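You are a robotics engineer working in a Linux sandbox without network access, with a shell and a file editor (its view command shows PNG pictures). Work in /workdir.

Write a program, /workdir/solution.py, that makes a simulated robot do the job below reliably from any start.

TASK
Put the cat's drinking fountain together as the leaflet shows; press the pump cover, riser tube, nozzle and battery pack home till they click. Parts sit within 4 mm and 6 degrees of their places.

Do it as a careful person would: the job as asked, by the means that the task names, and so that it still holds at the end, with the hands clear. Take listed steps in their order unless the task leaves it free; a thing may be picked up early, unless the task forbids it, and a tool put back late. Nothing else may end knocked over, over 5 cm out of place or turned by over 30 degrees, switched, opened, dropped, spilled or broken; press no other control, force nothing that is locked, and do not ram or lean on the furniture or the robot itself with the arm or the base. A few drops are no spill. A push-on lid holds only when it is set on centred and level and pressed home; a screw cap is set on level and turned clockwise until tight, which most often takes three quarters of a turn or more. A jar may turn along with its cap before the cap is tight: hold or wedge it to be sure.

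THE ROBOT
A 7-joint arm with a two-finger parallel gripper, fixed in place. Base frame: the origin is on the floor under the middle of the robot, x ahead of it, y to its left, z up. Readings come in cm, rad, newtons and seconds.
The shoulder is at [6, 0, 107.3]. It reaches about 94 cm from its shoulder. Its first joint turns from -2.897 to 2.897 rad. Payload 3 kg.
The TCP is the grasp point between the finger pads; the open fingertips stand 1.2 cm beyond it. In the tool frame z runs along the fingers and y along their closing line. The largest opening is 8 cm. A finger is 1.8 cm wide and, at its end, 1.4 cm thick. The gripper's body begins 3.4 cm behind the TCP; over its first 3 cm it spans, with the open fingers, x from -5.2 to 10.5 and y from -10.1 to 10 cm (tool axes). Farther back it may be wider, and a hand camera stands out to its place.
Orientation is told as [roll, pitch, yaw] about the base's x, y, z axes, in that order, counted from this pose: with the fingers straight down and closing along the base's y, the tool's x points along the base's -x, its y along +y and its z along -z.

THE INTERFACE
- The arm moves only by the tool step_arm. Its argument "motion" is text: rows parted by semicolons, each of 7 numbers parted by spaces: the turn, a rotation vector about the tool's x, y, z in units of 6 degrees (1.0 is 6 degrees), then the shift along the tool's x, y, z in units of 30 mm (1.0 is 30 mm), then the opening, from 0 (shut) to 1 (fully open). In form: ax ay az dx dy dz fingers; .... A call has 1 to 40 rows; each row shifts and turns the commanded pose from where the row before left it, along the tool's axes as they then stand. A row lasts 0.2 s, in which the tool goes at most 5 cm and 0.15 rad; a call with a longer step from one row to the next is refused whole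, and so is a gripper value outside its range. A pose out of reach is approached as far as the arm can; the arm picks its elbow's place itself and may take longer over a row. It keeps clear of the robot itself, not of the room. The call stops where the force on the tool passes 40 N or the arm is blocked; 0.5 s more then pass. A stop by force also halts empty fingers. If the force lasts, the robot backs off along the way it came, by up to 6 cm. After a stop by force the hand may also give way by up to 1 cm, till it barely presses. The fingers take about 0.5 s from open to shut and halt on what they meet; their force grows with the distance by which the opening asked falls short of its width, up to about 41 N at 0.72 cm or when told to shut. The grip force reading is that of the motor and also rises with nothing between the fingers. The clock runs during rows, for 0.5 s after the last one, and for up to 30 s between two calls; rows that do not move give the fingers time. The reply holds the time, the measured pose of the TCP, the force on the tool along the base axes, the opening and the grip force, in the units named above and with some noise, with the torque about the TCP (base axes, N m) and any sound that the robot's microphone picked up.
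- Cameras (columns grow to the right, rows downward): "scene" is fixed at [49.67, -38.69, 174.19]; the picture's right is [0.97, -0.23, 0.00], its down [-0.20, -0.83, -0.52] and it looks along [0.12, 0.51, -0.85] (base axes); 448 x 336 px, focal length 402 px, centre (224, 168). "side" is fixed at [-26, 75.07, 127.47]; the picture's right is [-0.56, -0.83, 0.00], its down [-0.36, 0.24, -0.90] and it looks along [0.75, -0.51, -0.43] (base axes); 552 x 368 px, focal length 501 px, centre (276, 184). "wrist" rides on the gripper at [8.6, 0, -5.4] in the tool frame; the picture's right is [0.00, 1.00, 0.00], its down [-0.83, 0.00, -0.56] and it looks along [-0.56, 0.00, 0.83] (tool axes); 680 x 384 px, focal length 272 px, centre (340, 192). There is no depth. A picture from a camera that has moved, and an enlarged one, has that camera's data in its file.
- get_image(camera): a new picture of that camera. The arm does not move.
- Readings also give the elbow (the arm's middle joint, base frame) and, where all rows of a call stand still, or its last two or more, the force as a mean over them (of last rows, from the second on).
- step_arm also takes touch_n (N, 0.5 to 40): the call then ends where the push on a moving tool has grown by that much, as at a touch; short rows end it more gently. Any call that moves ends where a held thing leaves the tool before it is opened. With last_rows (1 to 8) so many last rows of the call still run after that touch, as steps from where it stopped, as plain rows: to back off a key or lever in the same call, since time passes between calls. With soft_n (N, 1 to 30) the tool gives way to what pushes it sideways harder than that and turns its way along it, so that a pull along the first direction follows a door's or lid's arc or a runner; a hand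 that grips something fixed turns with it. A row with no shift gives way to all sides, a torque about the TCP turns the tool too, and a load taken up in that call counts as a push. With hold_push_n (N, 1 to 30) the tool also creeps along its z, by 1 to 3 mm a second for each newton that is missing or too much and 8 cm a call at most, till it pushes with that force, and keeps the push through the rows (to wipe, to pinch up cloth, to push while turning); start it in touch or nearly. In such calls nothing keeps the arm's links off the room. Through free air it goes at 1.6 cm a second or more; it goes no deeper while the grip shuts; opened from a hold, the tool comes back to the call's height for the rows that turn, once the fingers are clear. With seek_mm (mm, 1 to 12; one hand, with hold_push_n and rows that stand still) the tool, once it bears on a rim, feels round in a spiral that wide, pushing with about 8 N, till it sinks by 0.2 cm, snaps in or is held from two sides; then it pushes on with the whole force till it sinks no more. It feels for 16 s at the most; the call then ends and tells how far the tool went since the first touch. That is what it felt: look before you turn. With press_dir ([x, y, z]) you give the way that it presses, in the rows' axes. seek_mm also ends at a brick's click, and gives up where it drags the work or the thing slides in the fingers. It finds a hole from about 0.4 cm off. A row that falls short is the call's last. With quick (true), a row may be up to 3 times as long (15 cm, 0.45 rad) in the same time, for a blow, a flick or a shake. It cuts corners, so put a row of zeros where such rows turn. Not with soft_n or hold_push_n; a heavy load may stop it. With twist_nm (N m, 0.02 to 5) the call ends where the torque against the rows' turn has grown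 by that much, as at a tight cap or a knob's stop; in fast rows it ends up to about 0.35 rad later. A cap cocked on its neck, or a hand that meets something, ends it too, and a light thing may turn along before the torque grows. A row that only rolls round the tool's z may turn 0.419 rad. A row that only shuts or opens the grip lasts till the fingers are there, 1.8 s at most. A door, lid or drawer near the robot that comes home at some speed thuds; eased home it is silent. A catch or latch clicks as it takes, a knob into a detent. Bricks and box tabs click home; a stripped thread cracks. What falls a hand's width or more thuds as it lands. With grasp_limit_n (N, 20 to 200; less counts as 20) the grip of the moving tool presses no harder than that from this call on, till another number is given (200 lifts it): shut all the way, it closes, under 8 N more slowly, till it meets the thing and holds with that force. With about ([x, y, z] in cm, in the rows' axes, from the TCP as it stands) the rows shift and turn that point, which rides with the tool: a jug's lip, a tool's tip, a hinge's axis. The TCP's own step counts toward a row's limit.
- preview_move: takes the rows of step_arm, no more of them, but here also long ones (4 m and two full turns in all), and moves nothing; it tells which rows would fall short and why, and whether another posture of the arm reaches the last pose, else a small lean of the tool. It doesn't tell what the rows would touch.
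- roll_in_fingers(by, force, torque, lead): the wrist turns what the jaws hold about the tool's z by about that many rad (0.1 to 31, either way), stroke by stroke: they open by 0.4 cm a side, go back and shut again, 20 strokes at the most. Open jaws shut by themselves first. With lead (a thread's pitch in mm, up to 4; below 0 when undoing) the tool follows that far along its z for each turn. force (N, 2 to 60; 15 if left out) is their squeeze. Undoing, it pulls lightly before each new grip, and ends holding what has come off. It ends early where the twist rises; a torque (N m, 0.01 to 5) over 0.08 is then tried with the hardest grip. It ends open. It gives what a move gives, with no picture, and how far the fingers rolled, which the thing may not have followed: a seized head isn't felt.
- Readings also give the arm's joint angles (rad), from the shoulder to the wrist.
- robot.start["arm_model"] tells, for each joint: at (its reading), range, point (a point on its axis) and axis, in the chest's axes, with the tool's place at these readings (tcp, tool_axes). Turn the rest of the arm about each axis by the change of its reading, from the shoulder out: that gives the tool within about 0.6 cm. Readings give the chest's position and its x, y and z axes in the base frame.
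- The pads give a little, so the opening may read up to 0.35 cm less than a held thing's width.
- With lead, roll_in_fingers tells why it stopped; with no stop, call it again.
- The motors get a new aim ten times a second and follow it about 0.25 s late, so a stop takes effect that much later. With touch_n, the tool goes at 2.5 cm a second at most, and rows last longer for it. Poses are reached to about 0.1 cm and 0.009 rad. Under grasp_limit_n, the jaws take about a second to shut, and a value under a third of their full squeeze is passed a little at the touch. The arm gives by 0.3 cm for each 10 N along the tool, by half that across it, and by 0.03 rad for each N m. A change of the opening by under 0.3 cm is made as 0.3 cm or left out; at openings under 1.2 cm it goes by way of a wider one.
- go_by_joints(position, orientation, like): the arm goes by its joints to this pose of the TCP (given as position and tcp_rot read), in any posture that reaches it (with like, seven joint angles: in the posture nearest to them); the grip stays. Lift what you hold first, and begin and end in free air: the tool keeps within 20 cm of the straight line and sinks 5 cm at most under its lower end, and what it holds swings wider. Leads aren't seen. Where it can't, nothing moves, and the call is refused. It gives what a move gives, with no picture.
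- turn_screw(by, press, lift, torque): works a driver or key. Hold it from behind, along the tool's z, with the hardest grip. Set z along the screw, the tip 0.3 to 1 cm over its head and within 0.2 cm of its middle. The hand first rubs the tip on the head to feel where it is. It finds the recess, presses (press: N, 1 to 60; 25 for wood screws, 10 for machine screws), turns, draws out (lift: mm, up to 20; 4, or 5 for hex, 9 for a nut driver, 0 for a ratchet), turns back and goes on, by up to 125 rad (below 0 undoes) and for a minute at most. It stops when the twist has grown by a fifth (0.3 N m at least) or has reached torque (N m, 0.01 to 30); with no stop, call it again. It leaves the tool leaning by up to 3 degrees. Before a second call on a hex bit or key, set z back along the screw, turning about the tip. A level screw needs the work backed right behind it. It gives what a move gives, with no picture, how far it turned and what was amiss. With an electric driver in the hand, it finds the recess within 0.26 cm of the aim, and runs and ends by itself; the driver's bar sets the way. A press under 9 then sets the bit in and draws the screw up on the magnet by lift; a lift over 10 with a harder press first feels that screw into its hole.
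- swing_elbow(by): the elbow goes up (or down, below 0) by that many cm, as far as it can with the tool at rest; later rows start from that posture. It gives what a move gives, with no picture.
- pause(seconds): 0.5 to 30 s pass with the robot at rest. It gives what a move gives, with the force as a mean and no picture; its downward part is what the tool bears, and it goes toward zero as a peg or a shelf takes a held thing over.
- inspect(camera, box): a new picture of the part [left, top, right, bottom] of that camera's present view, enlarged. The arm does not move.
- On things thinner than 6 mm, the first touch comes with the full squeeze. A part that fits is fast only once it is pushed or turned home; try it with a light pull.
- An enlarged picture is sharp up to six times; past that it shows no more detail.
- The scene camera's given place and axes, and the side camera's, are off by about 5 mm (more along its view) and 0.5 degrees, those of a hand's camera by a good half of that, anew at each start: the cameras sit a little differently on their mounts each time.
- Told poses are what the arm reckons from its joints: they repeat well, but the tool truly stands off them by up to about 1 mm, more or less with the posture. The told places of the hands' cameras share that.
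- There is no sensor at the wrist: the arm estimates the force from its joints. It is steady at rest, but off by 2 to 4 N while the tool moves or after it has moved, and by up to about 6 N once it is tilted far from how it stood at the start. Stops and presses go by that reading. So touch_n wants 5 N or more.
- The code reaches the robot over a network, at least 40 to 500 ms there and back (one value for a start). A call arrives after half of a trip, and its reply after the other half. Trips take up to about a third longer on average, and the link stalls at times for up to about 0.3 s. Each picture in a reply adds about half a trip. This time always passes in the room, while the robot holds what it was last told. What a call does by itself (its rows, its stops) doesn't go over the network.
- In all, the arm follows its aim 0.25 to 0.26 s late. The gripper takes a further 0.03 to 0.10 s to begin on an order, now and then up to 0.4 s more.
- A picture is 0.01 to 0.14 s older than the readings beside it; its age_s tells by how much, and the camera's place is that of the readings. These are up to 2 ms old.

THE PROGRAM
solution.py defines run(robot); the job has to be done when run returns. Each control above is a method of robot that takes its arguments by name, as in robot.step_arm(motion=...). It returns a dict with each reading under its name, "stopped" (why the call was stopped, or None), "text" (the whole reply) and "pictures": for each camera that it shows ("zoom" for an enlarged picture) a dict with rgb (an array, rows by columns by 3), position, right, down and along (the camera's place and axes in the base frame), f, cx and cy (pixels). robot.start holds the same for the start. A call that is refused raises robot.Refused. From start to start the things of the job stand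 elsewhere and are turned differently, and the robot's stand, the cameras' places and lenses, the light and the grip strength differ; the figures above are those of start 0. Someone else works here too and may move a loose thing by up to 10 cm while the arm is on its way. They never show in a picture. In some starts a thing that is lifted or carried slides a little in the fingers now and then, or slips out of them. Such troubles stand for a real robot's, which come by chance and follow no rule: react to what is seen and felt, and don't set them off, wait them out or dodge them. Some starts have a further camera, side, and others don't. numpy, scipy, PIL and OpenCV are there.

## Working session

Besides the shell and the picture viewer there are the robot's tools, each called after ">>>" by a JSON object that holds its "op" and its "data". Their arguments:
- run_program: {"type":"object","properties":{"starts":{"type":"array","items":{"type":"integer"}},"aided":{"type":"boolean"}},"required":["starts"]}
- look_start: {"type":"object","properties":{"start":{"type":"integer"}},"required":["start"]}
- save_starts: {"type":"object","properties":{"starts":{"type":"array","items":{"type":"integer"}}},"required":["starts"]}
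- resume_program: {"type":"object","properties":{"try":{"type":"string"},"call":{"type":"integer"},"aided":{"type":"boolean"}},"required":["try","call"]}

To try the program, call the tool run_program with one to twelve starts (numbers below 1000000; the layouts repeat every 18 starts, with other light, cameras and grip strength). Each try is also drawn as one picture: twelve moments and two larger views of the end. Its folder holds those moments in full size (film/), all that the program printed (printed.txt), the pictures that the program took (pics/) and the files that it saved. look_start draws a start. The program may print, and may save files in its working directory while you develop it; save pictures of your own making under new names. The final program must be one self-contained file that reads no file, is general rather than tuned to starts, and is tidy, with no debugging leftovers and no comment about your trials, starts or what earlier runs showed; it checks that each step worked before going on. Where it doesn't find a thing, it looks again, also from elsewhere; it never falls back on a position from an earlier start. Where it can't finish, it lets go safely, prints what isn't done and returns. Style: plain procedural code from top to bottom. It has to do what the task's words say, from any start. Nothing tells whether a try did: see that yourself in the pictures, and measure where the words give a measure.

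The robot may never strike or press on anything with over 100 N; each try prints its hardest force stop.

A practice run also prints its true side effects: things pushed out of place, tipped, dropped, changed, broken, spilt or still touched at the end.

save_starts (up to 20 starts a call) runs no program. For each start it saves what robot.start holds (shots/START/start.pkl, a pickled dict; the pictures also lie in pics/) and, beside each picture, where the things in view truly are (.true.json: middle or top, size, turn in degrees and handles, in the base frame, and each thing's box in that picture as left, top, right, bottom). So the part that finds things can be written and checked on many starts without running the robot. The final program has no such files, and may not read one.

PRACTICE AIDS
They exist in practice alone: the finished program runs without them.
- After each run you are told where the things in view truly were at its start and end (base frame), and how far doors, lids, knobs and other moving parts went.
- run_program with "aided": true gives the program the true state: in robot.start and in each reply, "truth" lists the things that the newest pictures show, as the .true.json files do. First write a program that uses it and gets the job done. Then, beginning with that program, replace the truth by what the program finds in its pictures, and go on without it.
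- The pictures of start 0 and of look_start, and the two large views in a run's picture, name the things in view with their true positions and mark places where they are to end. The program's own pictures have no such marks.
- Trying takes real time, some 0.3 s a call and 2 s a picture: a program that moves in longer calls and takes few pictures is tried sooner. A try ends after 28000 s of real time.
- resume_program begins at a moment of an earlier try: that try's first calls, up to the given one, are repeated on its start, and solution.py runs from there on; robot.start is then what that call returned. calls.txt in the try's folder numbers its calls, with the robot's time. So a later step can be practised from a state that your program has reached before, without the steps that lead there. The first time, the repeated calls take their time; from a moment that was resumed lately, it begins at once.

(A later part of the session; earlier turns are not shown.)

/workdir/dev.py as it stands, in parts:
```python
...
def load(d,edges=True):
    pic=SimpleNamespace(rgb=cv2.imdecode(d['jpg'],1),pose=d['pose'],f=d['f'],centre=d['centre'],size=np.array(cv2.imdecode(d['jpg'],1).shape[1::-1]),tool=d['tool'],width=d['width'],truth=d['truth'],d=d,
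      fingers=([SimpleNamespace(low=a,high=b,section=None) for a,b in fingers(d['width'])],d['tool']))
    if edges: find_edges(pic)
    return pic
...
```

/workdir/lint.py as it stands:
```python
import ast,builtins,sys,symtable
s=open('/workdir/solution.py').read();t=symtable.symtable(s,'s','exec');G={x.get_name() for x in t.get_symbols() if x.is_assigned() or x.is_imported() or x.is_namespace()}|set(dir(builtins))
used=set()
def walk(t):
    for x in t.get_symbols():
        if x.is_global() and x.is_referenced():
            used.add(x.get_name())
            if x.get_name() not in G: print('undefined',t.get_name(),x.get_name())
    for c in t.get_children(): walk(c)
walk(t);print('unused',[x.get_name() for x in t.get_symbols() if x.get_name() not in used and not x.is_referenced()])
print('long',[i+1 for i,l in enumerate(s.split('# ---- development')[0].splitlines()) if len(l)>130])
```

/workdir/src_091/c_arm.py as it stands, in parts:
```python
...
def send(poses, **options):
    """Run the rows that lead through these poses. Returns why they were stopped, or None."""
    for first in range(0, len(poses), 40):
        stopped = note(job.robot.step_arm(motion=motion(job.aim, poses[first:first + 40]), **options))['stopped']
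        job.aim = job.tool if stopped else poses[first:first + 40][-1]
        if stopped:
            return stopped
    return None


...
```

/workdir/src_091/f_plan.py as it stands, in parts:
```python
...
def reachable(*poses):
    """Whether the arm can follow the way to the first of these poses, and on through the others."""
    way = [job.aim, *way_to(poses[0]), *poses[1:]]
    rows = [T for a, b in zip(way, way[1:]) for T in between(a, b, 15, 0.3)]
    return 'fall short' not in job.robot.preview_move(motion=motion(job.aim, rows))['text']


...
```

View /workdir/mont.png

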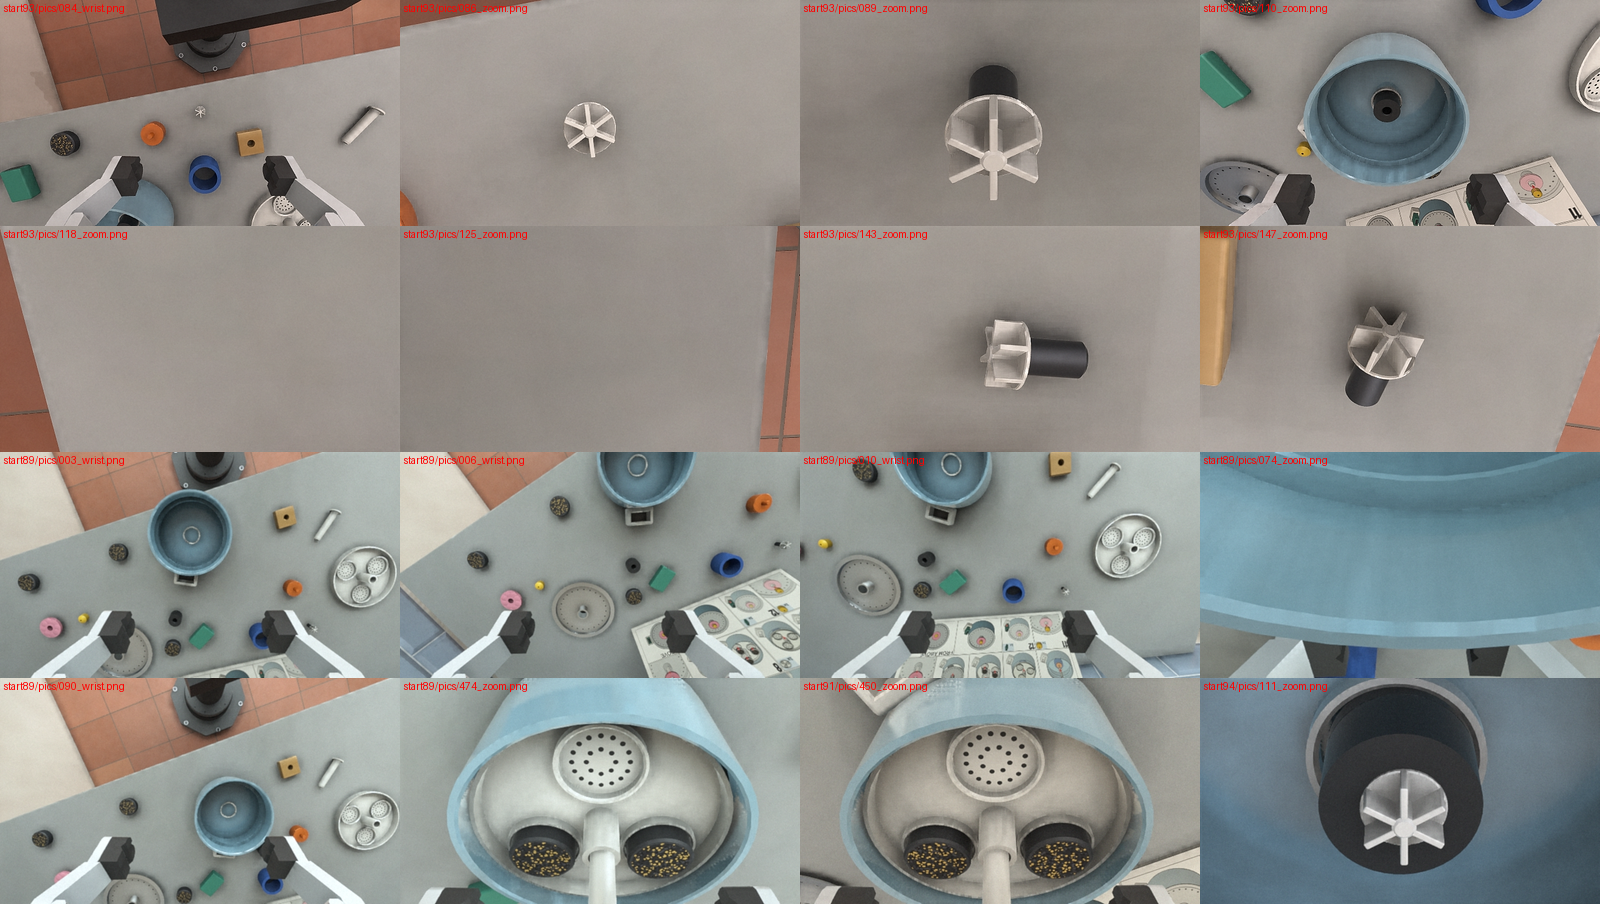

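View /workdir/ends.png

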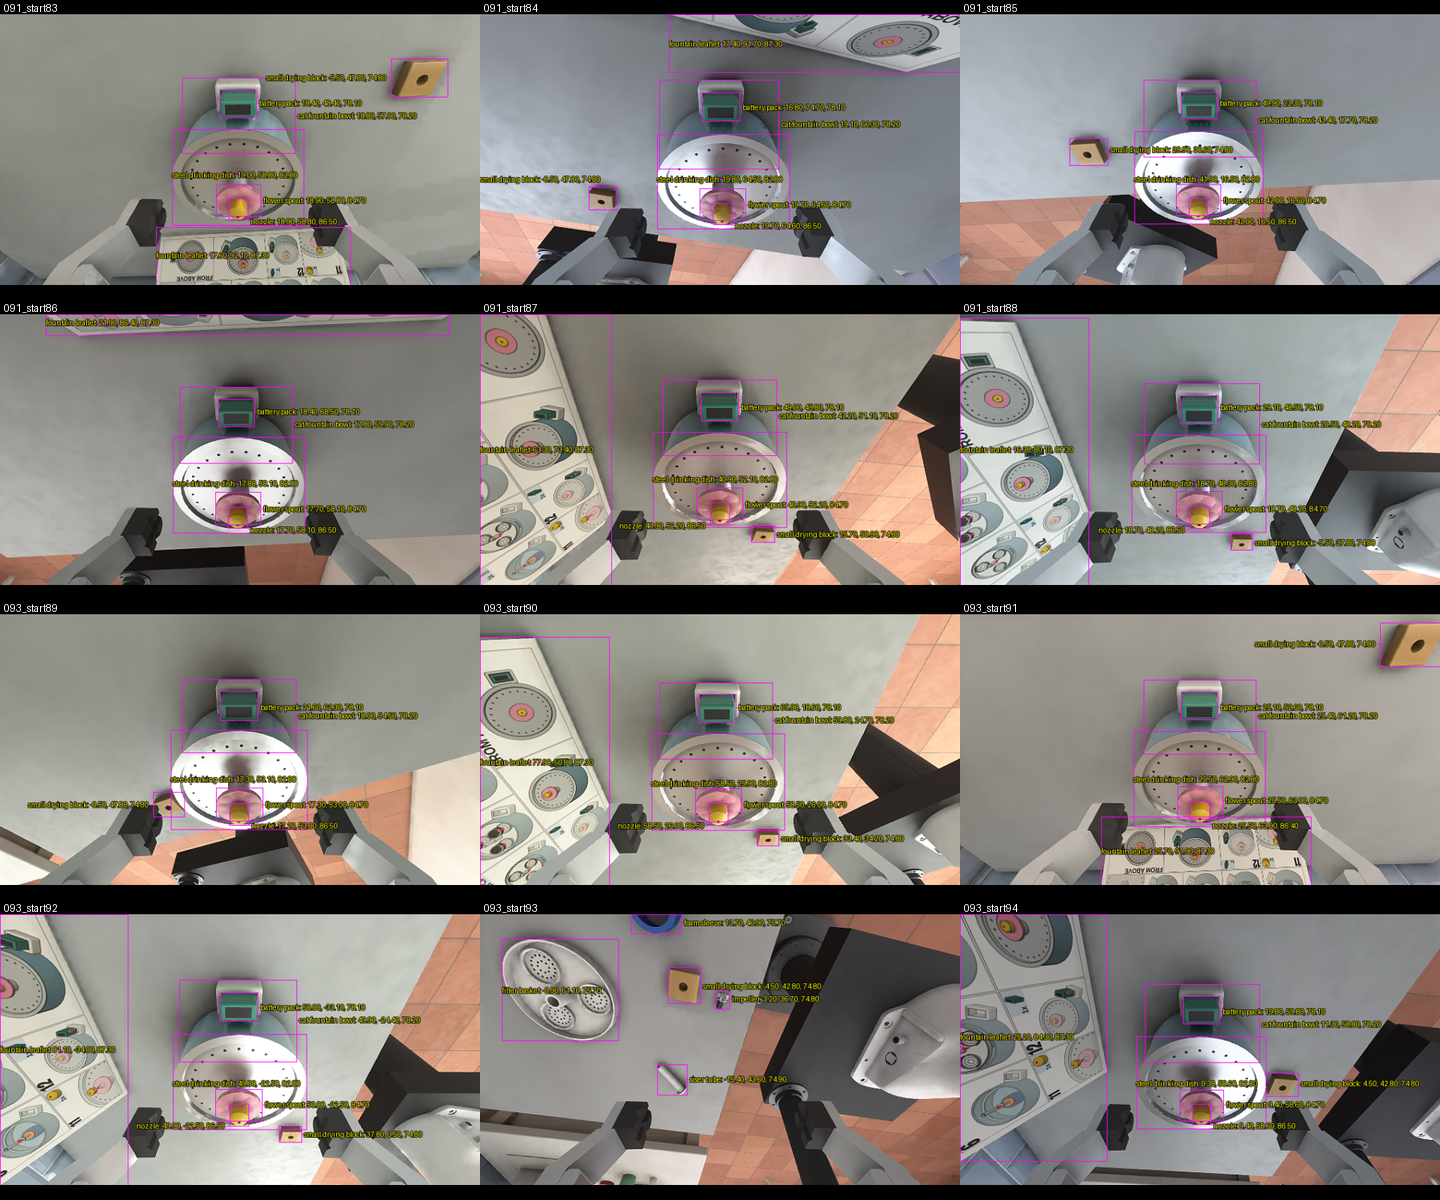

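```bash
cd /workdir && python3 - <<'E'
import glob,json
from PIL import Image,ImageDraw
L=[('093_start89',n) for n in (28,29,33,36,40,45,49,50,53,73,74,90,505)]+[('093_start91',480),('093_start91',472),('093_start89',497)]
W,H=400,226;fs=[glob.glob('runs/%s/pics/%03d_*.png'%(d,n))[0] for d,n in L]
M=Image.new('RGB',(4*W,H*((len(fs)+3)//4)))
for i,f in enumerate(fs):
    im=Image.open(f).convert('RGB').resize((W,H),Image.LANCZOS);ImageDraw.Draw(im).text((4,2),f[9:],fill='red');M.paste(im,(i%4*W,i//4*H))
    j=json.load(open(f[:-3]+'json'));print(f[9:],j['position'],j['along'])
M.save('mont.png')
E
sed -n 20,90p runs/093_start89/calls.txt | tr '\n' ';' | sed 's/step_arm/S/g; s/ s / /g; s/preview_move/P/g'; ls runs/093_start89/film
```

```text
start89/pics/028_zoom.png [25.81, 53.42, 98.82] [-0.166, -0.398, -0.9023]
start89/pics/029_zoom.png [25.88, 53.37, 98.81] [-0.1672, -0.3977, -0.9021]
start89/pics/033_wrist.png [-14.03, 54.96, 115.35] [-0.0476, 0.1432, -0.9886]
start89/pics/036_wrist.png [7.51, 53.1, 115.42] [0.0068, 0.1488, -0.9889]
start89/pics/040_wrist.png [29.2, 52.14, 115.49] [0.0568, 0.1281, -0.9901]
start89/pics/045_wrist.png [44.16, 43.27, 112.22] [0.2727, 0.3116, -0.9102]
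start89/pics/049_wrist.png [29.79, 56.94, 102.09] [0.1085, 0.2613, -0.9591]
start89/pics/050_zoom.png [29.8, 56.9, 102.16] [0.1074, 0.2621, -0.959]
start89/pics/053_zoom.png [28.6, 56.78, 87.76] [0.2827, 0.4859, -0.827]
start89/pics/073_zoom.png [16.43, 55.74, 85.8] [-0.2309, 0.5186, -0.8233]
start89/pics/074_zoom.png [16.43, 55.73, 85.8] [-0.2309, 0.5185, -0.8234]
start89/pics/090_wrist.png [20.51, 39.83, 115.76] [0.0456, 0.1373, -0.9895]
start89/pics/505_zoom.png [15.56, 43.03, 92.23] [0.1456, 0.8529, -0.5013]
start91/pics/480_zoom.png [22.22, 53.12, 92.23] [0.2683, 0.8215, -0.5031]
start91/pics/472_zoom.png [17.89, 51.03, 92.33] [0.3629, 0.5765, -0.732]
start89/pics/497_zoom.png [18.64, 39.34, 92.26] [-0.064, 0.6818, -0.7287]
20 19.9 S;21 20.0 inspect;22 20.3 P;23 23.3 S;24 23.3 inspect;25 23.8 inspect;26 24.0 P;27 28.6 S;28 28.7 get_image;29 29.0 P;30 31.6 S;31 31.6 get_image;32 31.9 P;33 33.9 S;34 33.9 get_image;35 34.3 P;36 35.9 S;37 37.4 S;38 38.1 S;39 38.2 get_image;40 40.5 P;41 42.5 S;42 42.5 get_image;43 43.0 inspect;44 43.5 P;45 44.9 S;46 45.0 inspect;47 45.9 S;48 47.5 S;49 49.2 S;50 50.6 S;51 51.9 S;52 53.0 S;53 53.2 P;54 54.4 S;55 56.4 S;56 58.1 S;57 59.1 S;58 60.5 S;59 60.8 P;60 62.9 S;61 66.5 S;62 66.5 inspect;63 66.7 inspect;64 68.5 S;65 69.5 S;66 70.9 S;67 72.0 S;68 73.3 S;69 74.5 S;70 75.2 S;71 76.2 S;72 77.2 S;73 78.5 S;74 78.7 P;75 81.2 S;76 82.0 S;77 82.0 get_image;78 82.6 P;79 85.7 S;80 86.4 S;81 86.5 inspect;82 86.8 P;83 89.8 S;84 89.8 inspect;85 90.1 P;86 93.6 S;87 93.6 inspect;88 94.3 P;89 99.8 S;90 99.8 inspect;00_0s.png
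01_34s.png
02_58s.png
03_100s.png
04_151s.png
05_187s.png
06_257s.png
07_326s.png
08_456s.png
09_628s.png
10_697s.png
11_777s.png
```

View /workdir/mont.png

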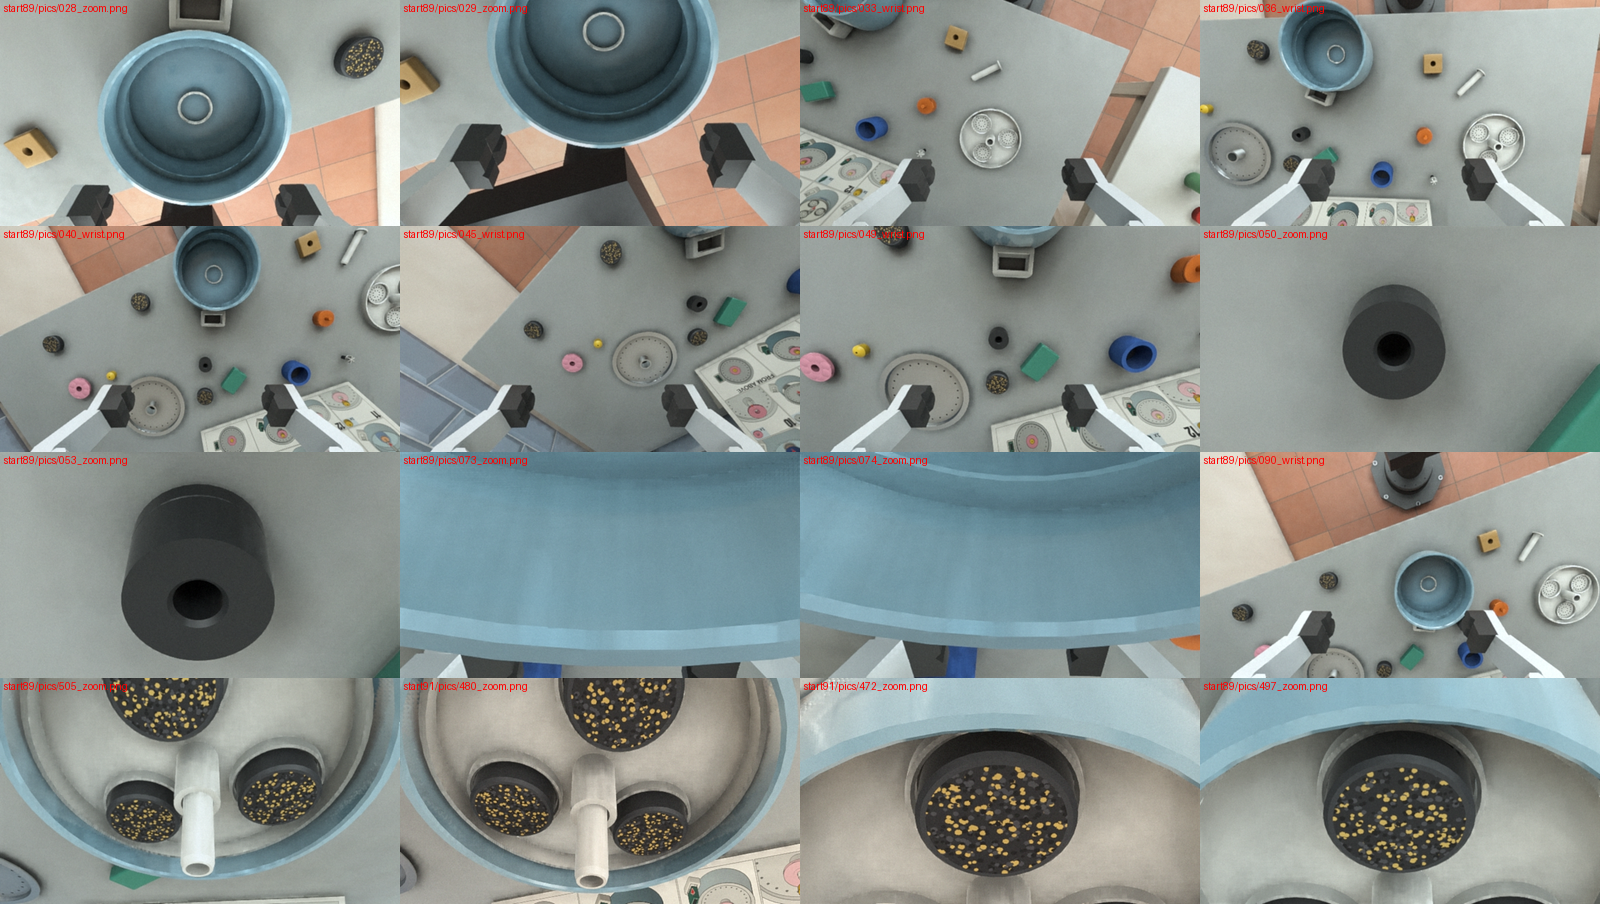

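```bash
cd /workdir && cat > solution.py <<'E'
def run(robot):
    print('hand', robot.start.get('position'), 'force', robot.start.get('force'), robot.start.get('stopped'))
E
```

```text
(no output)
```

>>> {"op": "resume_program", "data": {"try": "093_start89", "call": 54}}

```text
start 89: the program ran to its end; ended at 54 s after 0 calls; force stops 0; side effects: wj pump is still touched; picture: runs/094_start89/film.png
truly, at the start (base frame, cm): cat fountain bowl middle [23.1, 46.6, 78.2], turned 65.0 degrees; fountain pump middle [33.1, 64.2, 75.3], turned -9.0 degrees; impeller middle [-0.6, 77.6, 75.3], turned 65.0 degrees; foam sleeve middle [12.8, 75.6, 75.7], turned -39.0 degrees; filter basket middle [-16.2, 68.3, 75.7], turned -130.0 degrees; carbon filter middle [36.8, 72.4, 74.8], turned -41.0 degrees; carbon filter middle [66.2, 43.6, 74.8], turned 154.0 degrees; carbon filter middle [41.1, 43.4, 74.8], turned -103.0 degrees; steel drinking dish middle [51.0, 69.5, 75.1], turned -3.0 degrees; flower spout middle [65.8, 56.7, 74.8], turned -57.0 degrees; pump cover middle [1.7, 65.5, 75.6], turned -117.0 degrees; riser tube middle [-9.6, 52.7, 74.9], turned 45.0 degrees; nozzle middle [56.9, 57.1, 74.8], turned -28.0 degrees; battery pack middle [28.1, 71.4, 75.0], turned -148.0 degrees
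truly, at the end (base frame, cm): cat fountain bowl middle [17.9, 54.6, 78.2], turned 65.0 degrees; fountain pump middle [33.0, 64.2, 85.8], turned -9.0 degrees; impeller middle [-0.6, 77.6, 75.3], turned 65.0 degrees; foam sleeve middle [12.8, 75.6, 75.7], turned -39.0 degrees; filter basket middle [-16.2, 68.3, 75.7], turned -130.0 degrees; carbon filter middle [36.8, 72.4, 74.8], turned -41.0 degrees; carbon filter middle [66.2, 43.6, 74.8], turned 154.0 degrees; carbon filter middle [41.1, 43.4, 74.8], turned -103.0 degrees; steel drinking dish middle [51.0, 69.5, 75.1], turned -3.0 degrees; flower spout middle [65.8, 56.7, 74.8], turned -57.0 degrees; pump cover middle [1.7, 65.5, 75.6], turned -117.0 degrees; riser tube middle [-9.6, 52.7, 74.9], turned 45.0 degrees; nozzle middle [56.9, 57.1, 74.8], turned -28.0 degrees; battery pack middle [28.1, 71.4, 75.0], turned -148.0 degrees; fountain leaflet middle [21.9, 92.7, 87.3], turned -4.0 degrees; small drying block middle [-0.5, 47.8, 74.8], turned 0.0 degrees
hand [33.06, 64.28, 87.75] force [1.3, 1.8, -0.4] None
```

```bash
cd /workdir && cp solution_091.py solution.py && cmp solution.py runs/093_start94/solution.py && cmp solution.py runs/091_start83/solution.py && echo "solution.py = the tried program" && python3 lint.py && grep -nE "open\(|pickle|truth|\.json|imwrite|\.save\(|TODO|debug|start [0-9]|trial" solution.py; grep -n "print(" solution.py
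```

```text
solution.py = the tried program
unused ['run']
long []
491:    trials = random.uniform(-1, 1, (count, len(reach))) * reach
492:    trials[0] = 0
494:        best = trials[np.argsort(-score(trials, size))[:30]]
495:        trials = np.vstack([best, np.repeat(best, 30, 0) + random.normal(size=(900, len(reach))) * reach * size * 0.6])
1137:    trials = []
1144:                trials.append((scores.max(), poses[scores.argmax()]))
1146:    for _, T in trials[:1] + sorted(trials[1:], key=lambda trial: -trial[0])[:9]:
891:            print('A view was left out: %s.' % trouble)
1050:                print('A view was left out: %s.' % trouble)
1683:            print('While getting clear: %s.' % trouble)
1701:            print('The %s: %s.' % (thing.kind, trouble))
1735:            print('Looking again: %s.' % trouble)
1750:        print('Stopped: %s.' % trouble)
1752:    print('Not fitted: %s.' % ', '.join(left) if left else 'The fountain is put together.')
```

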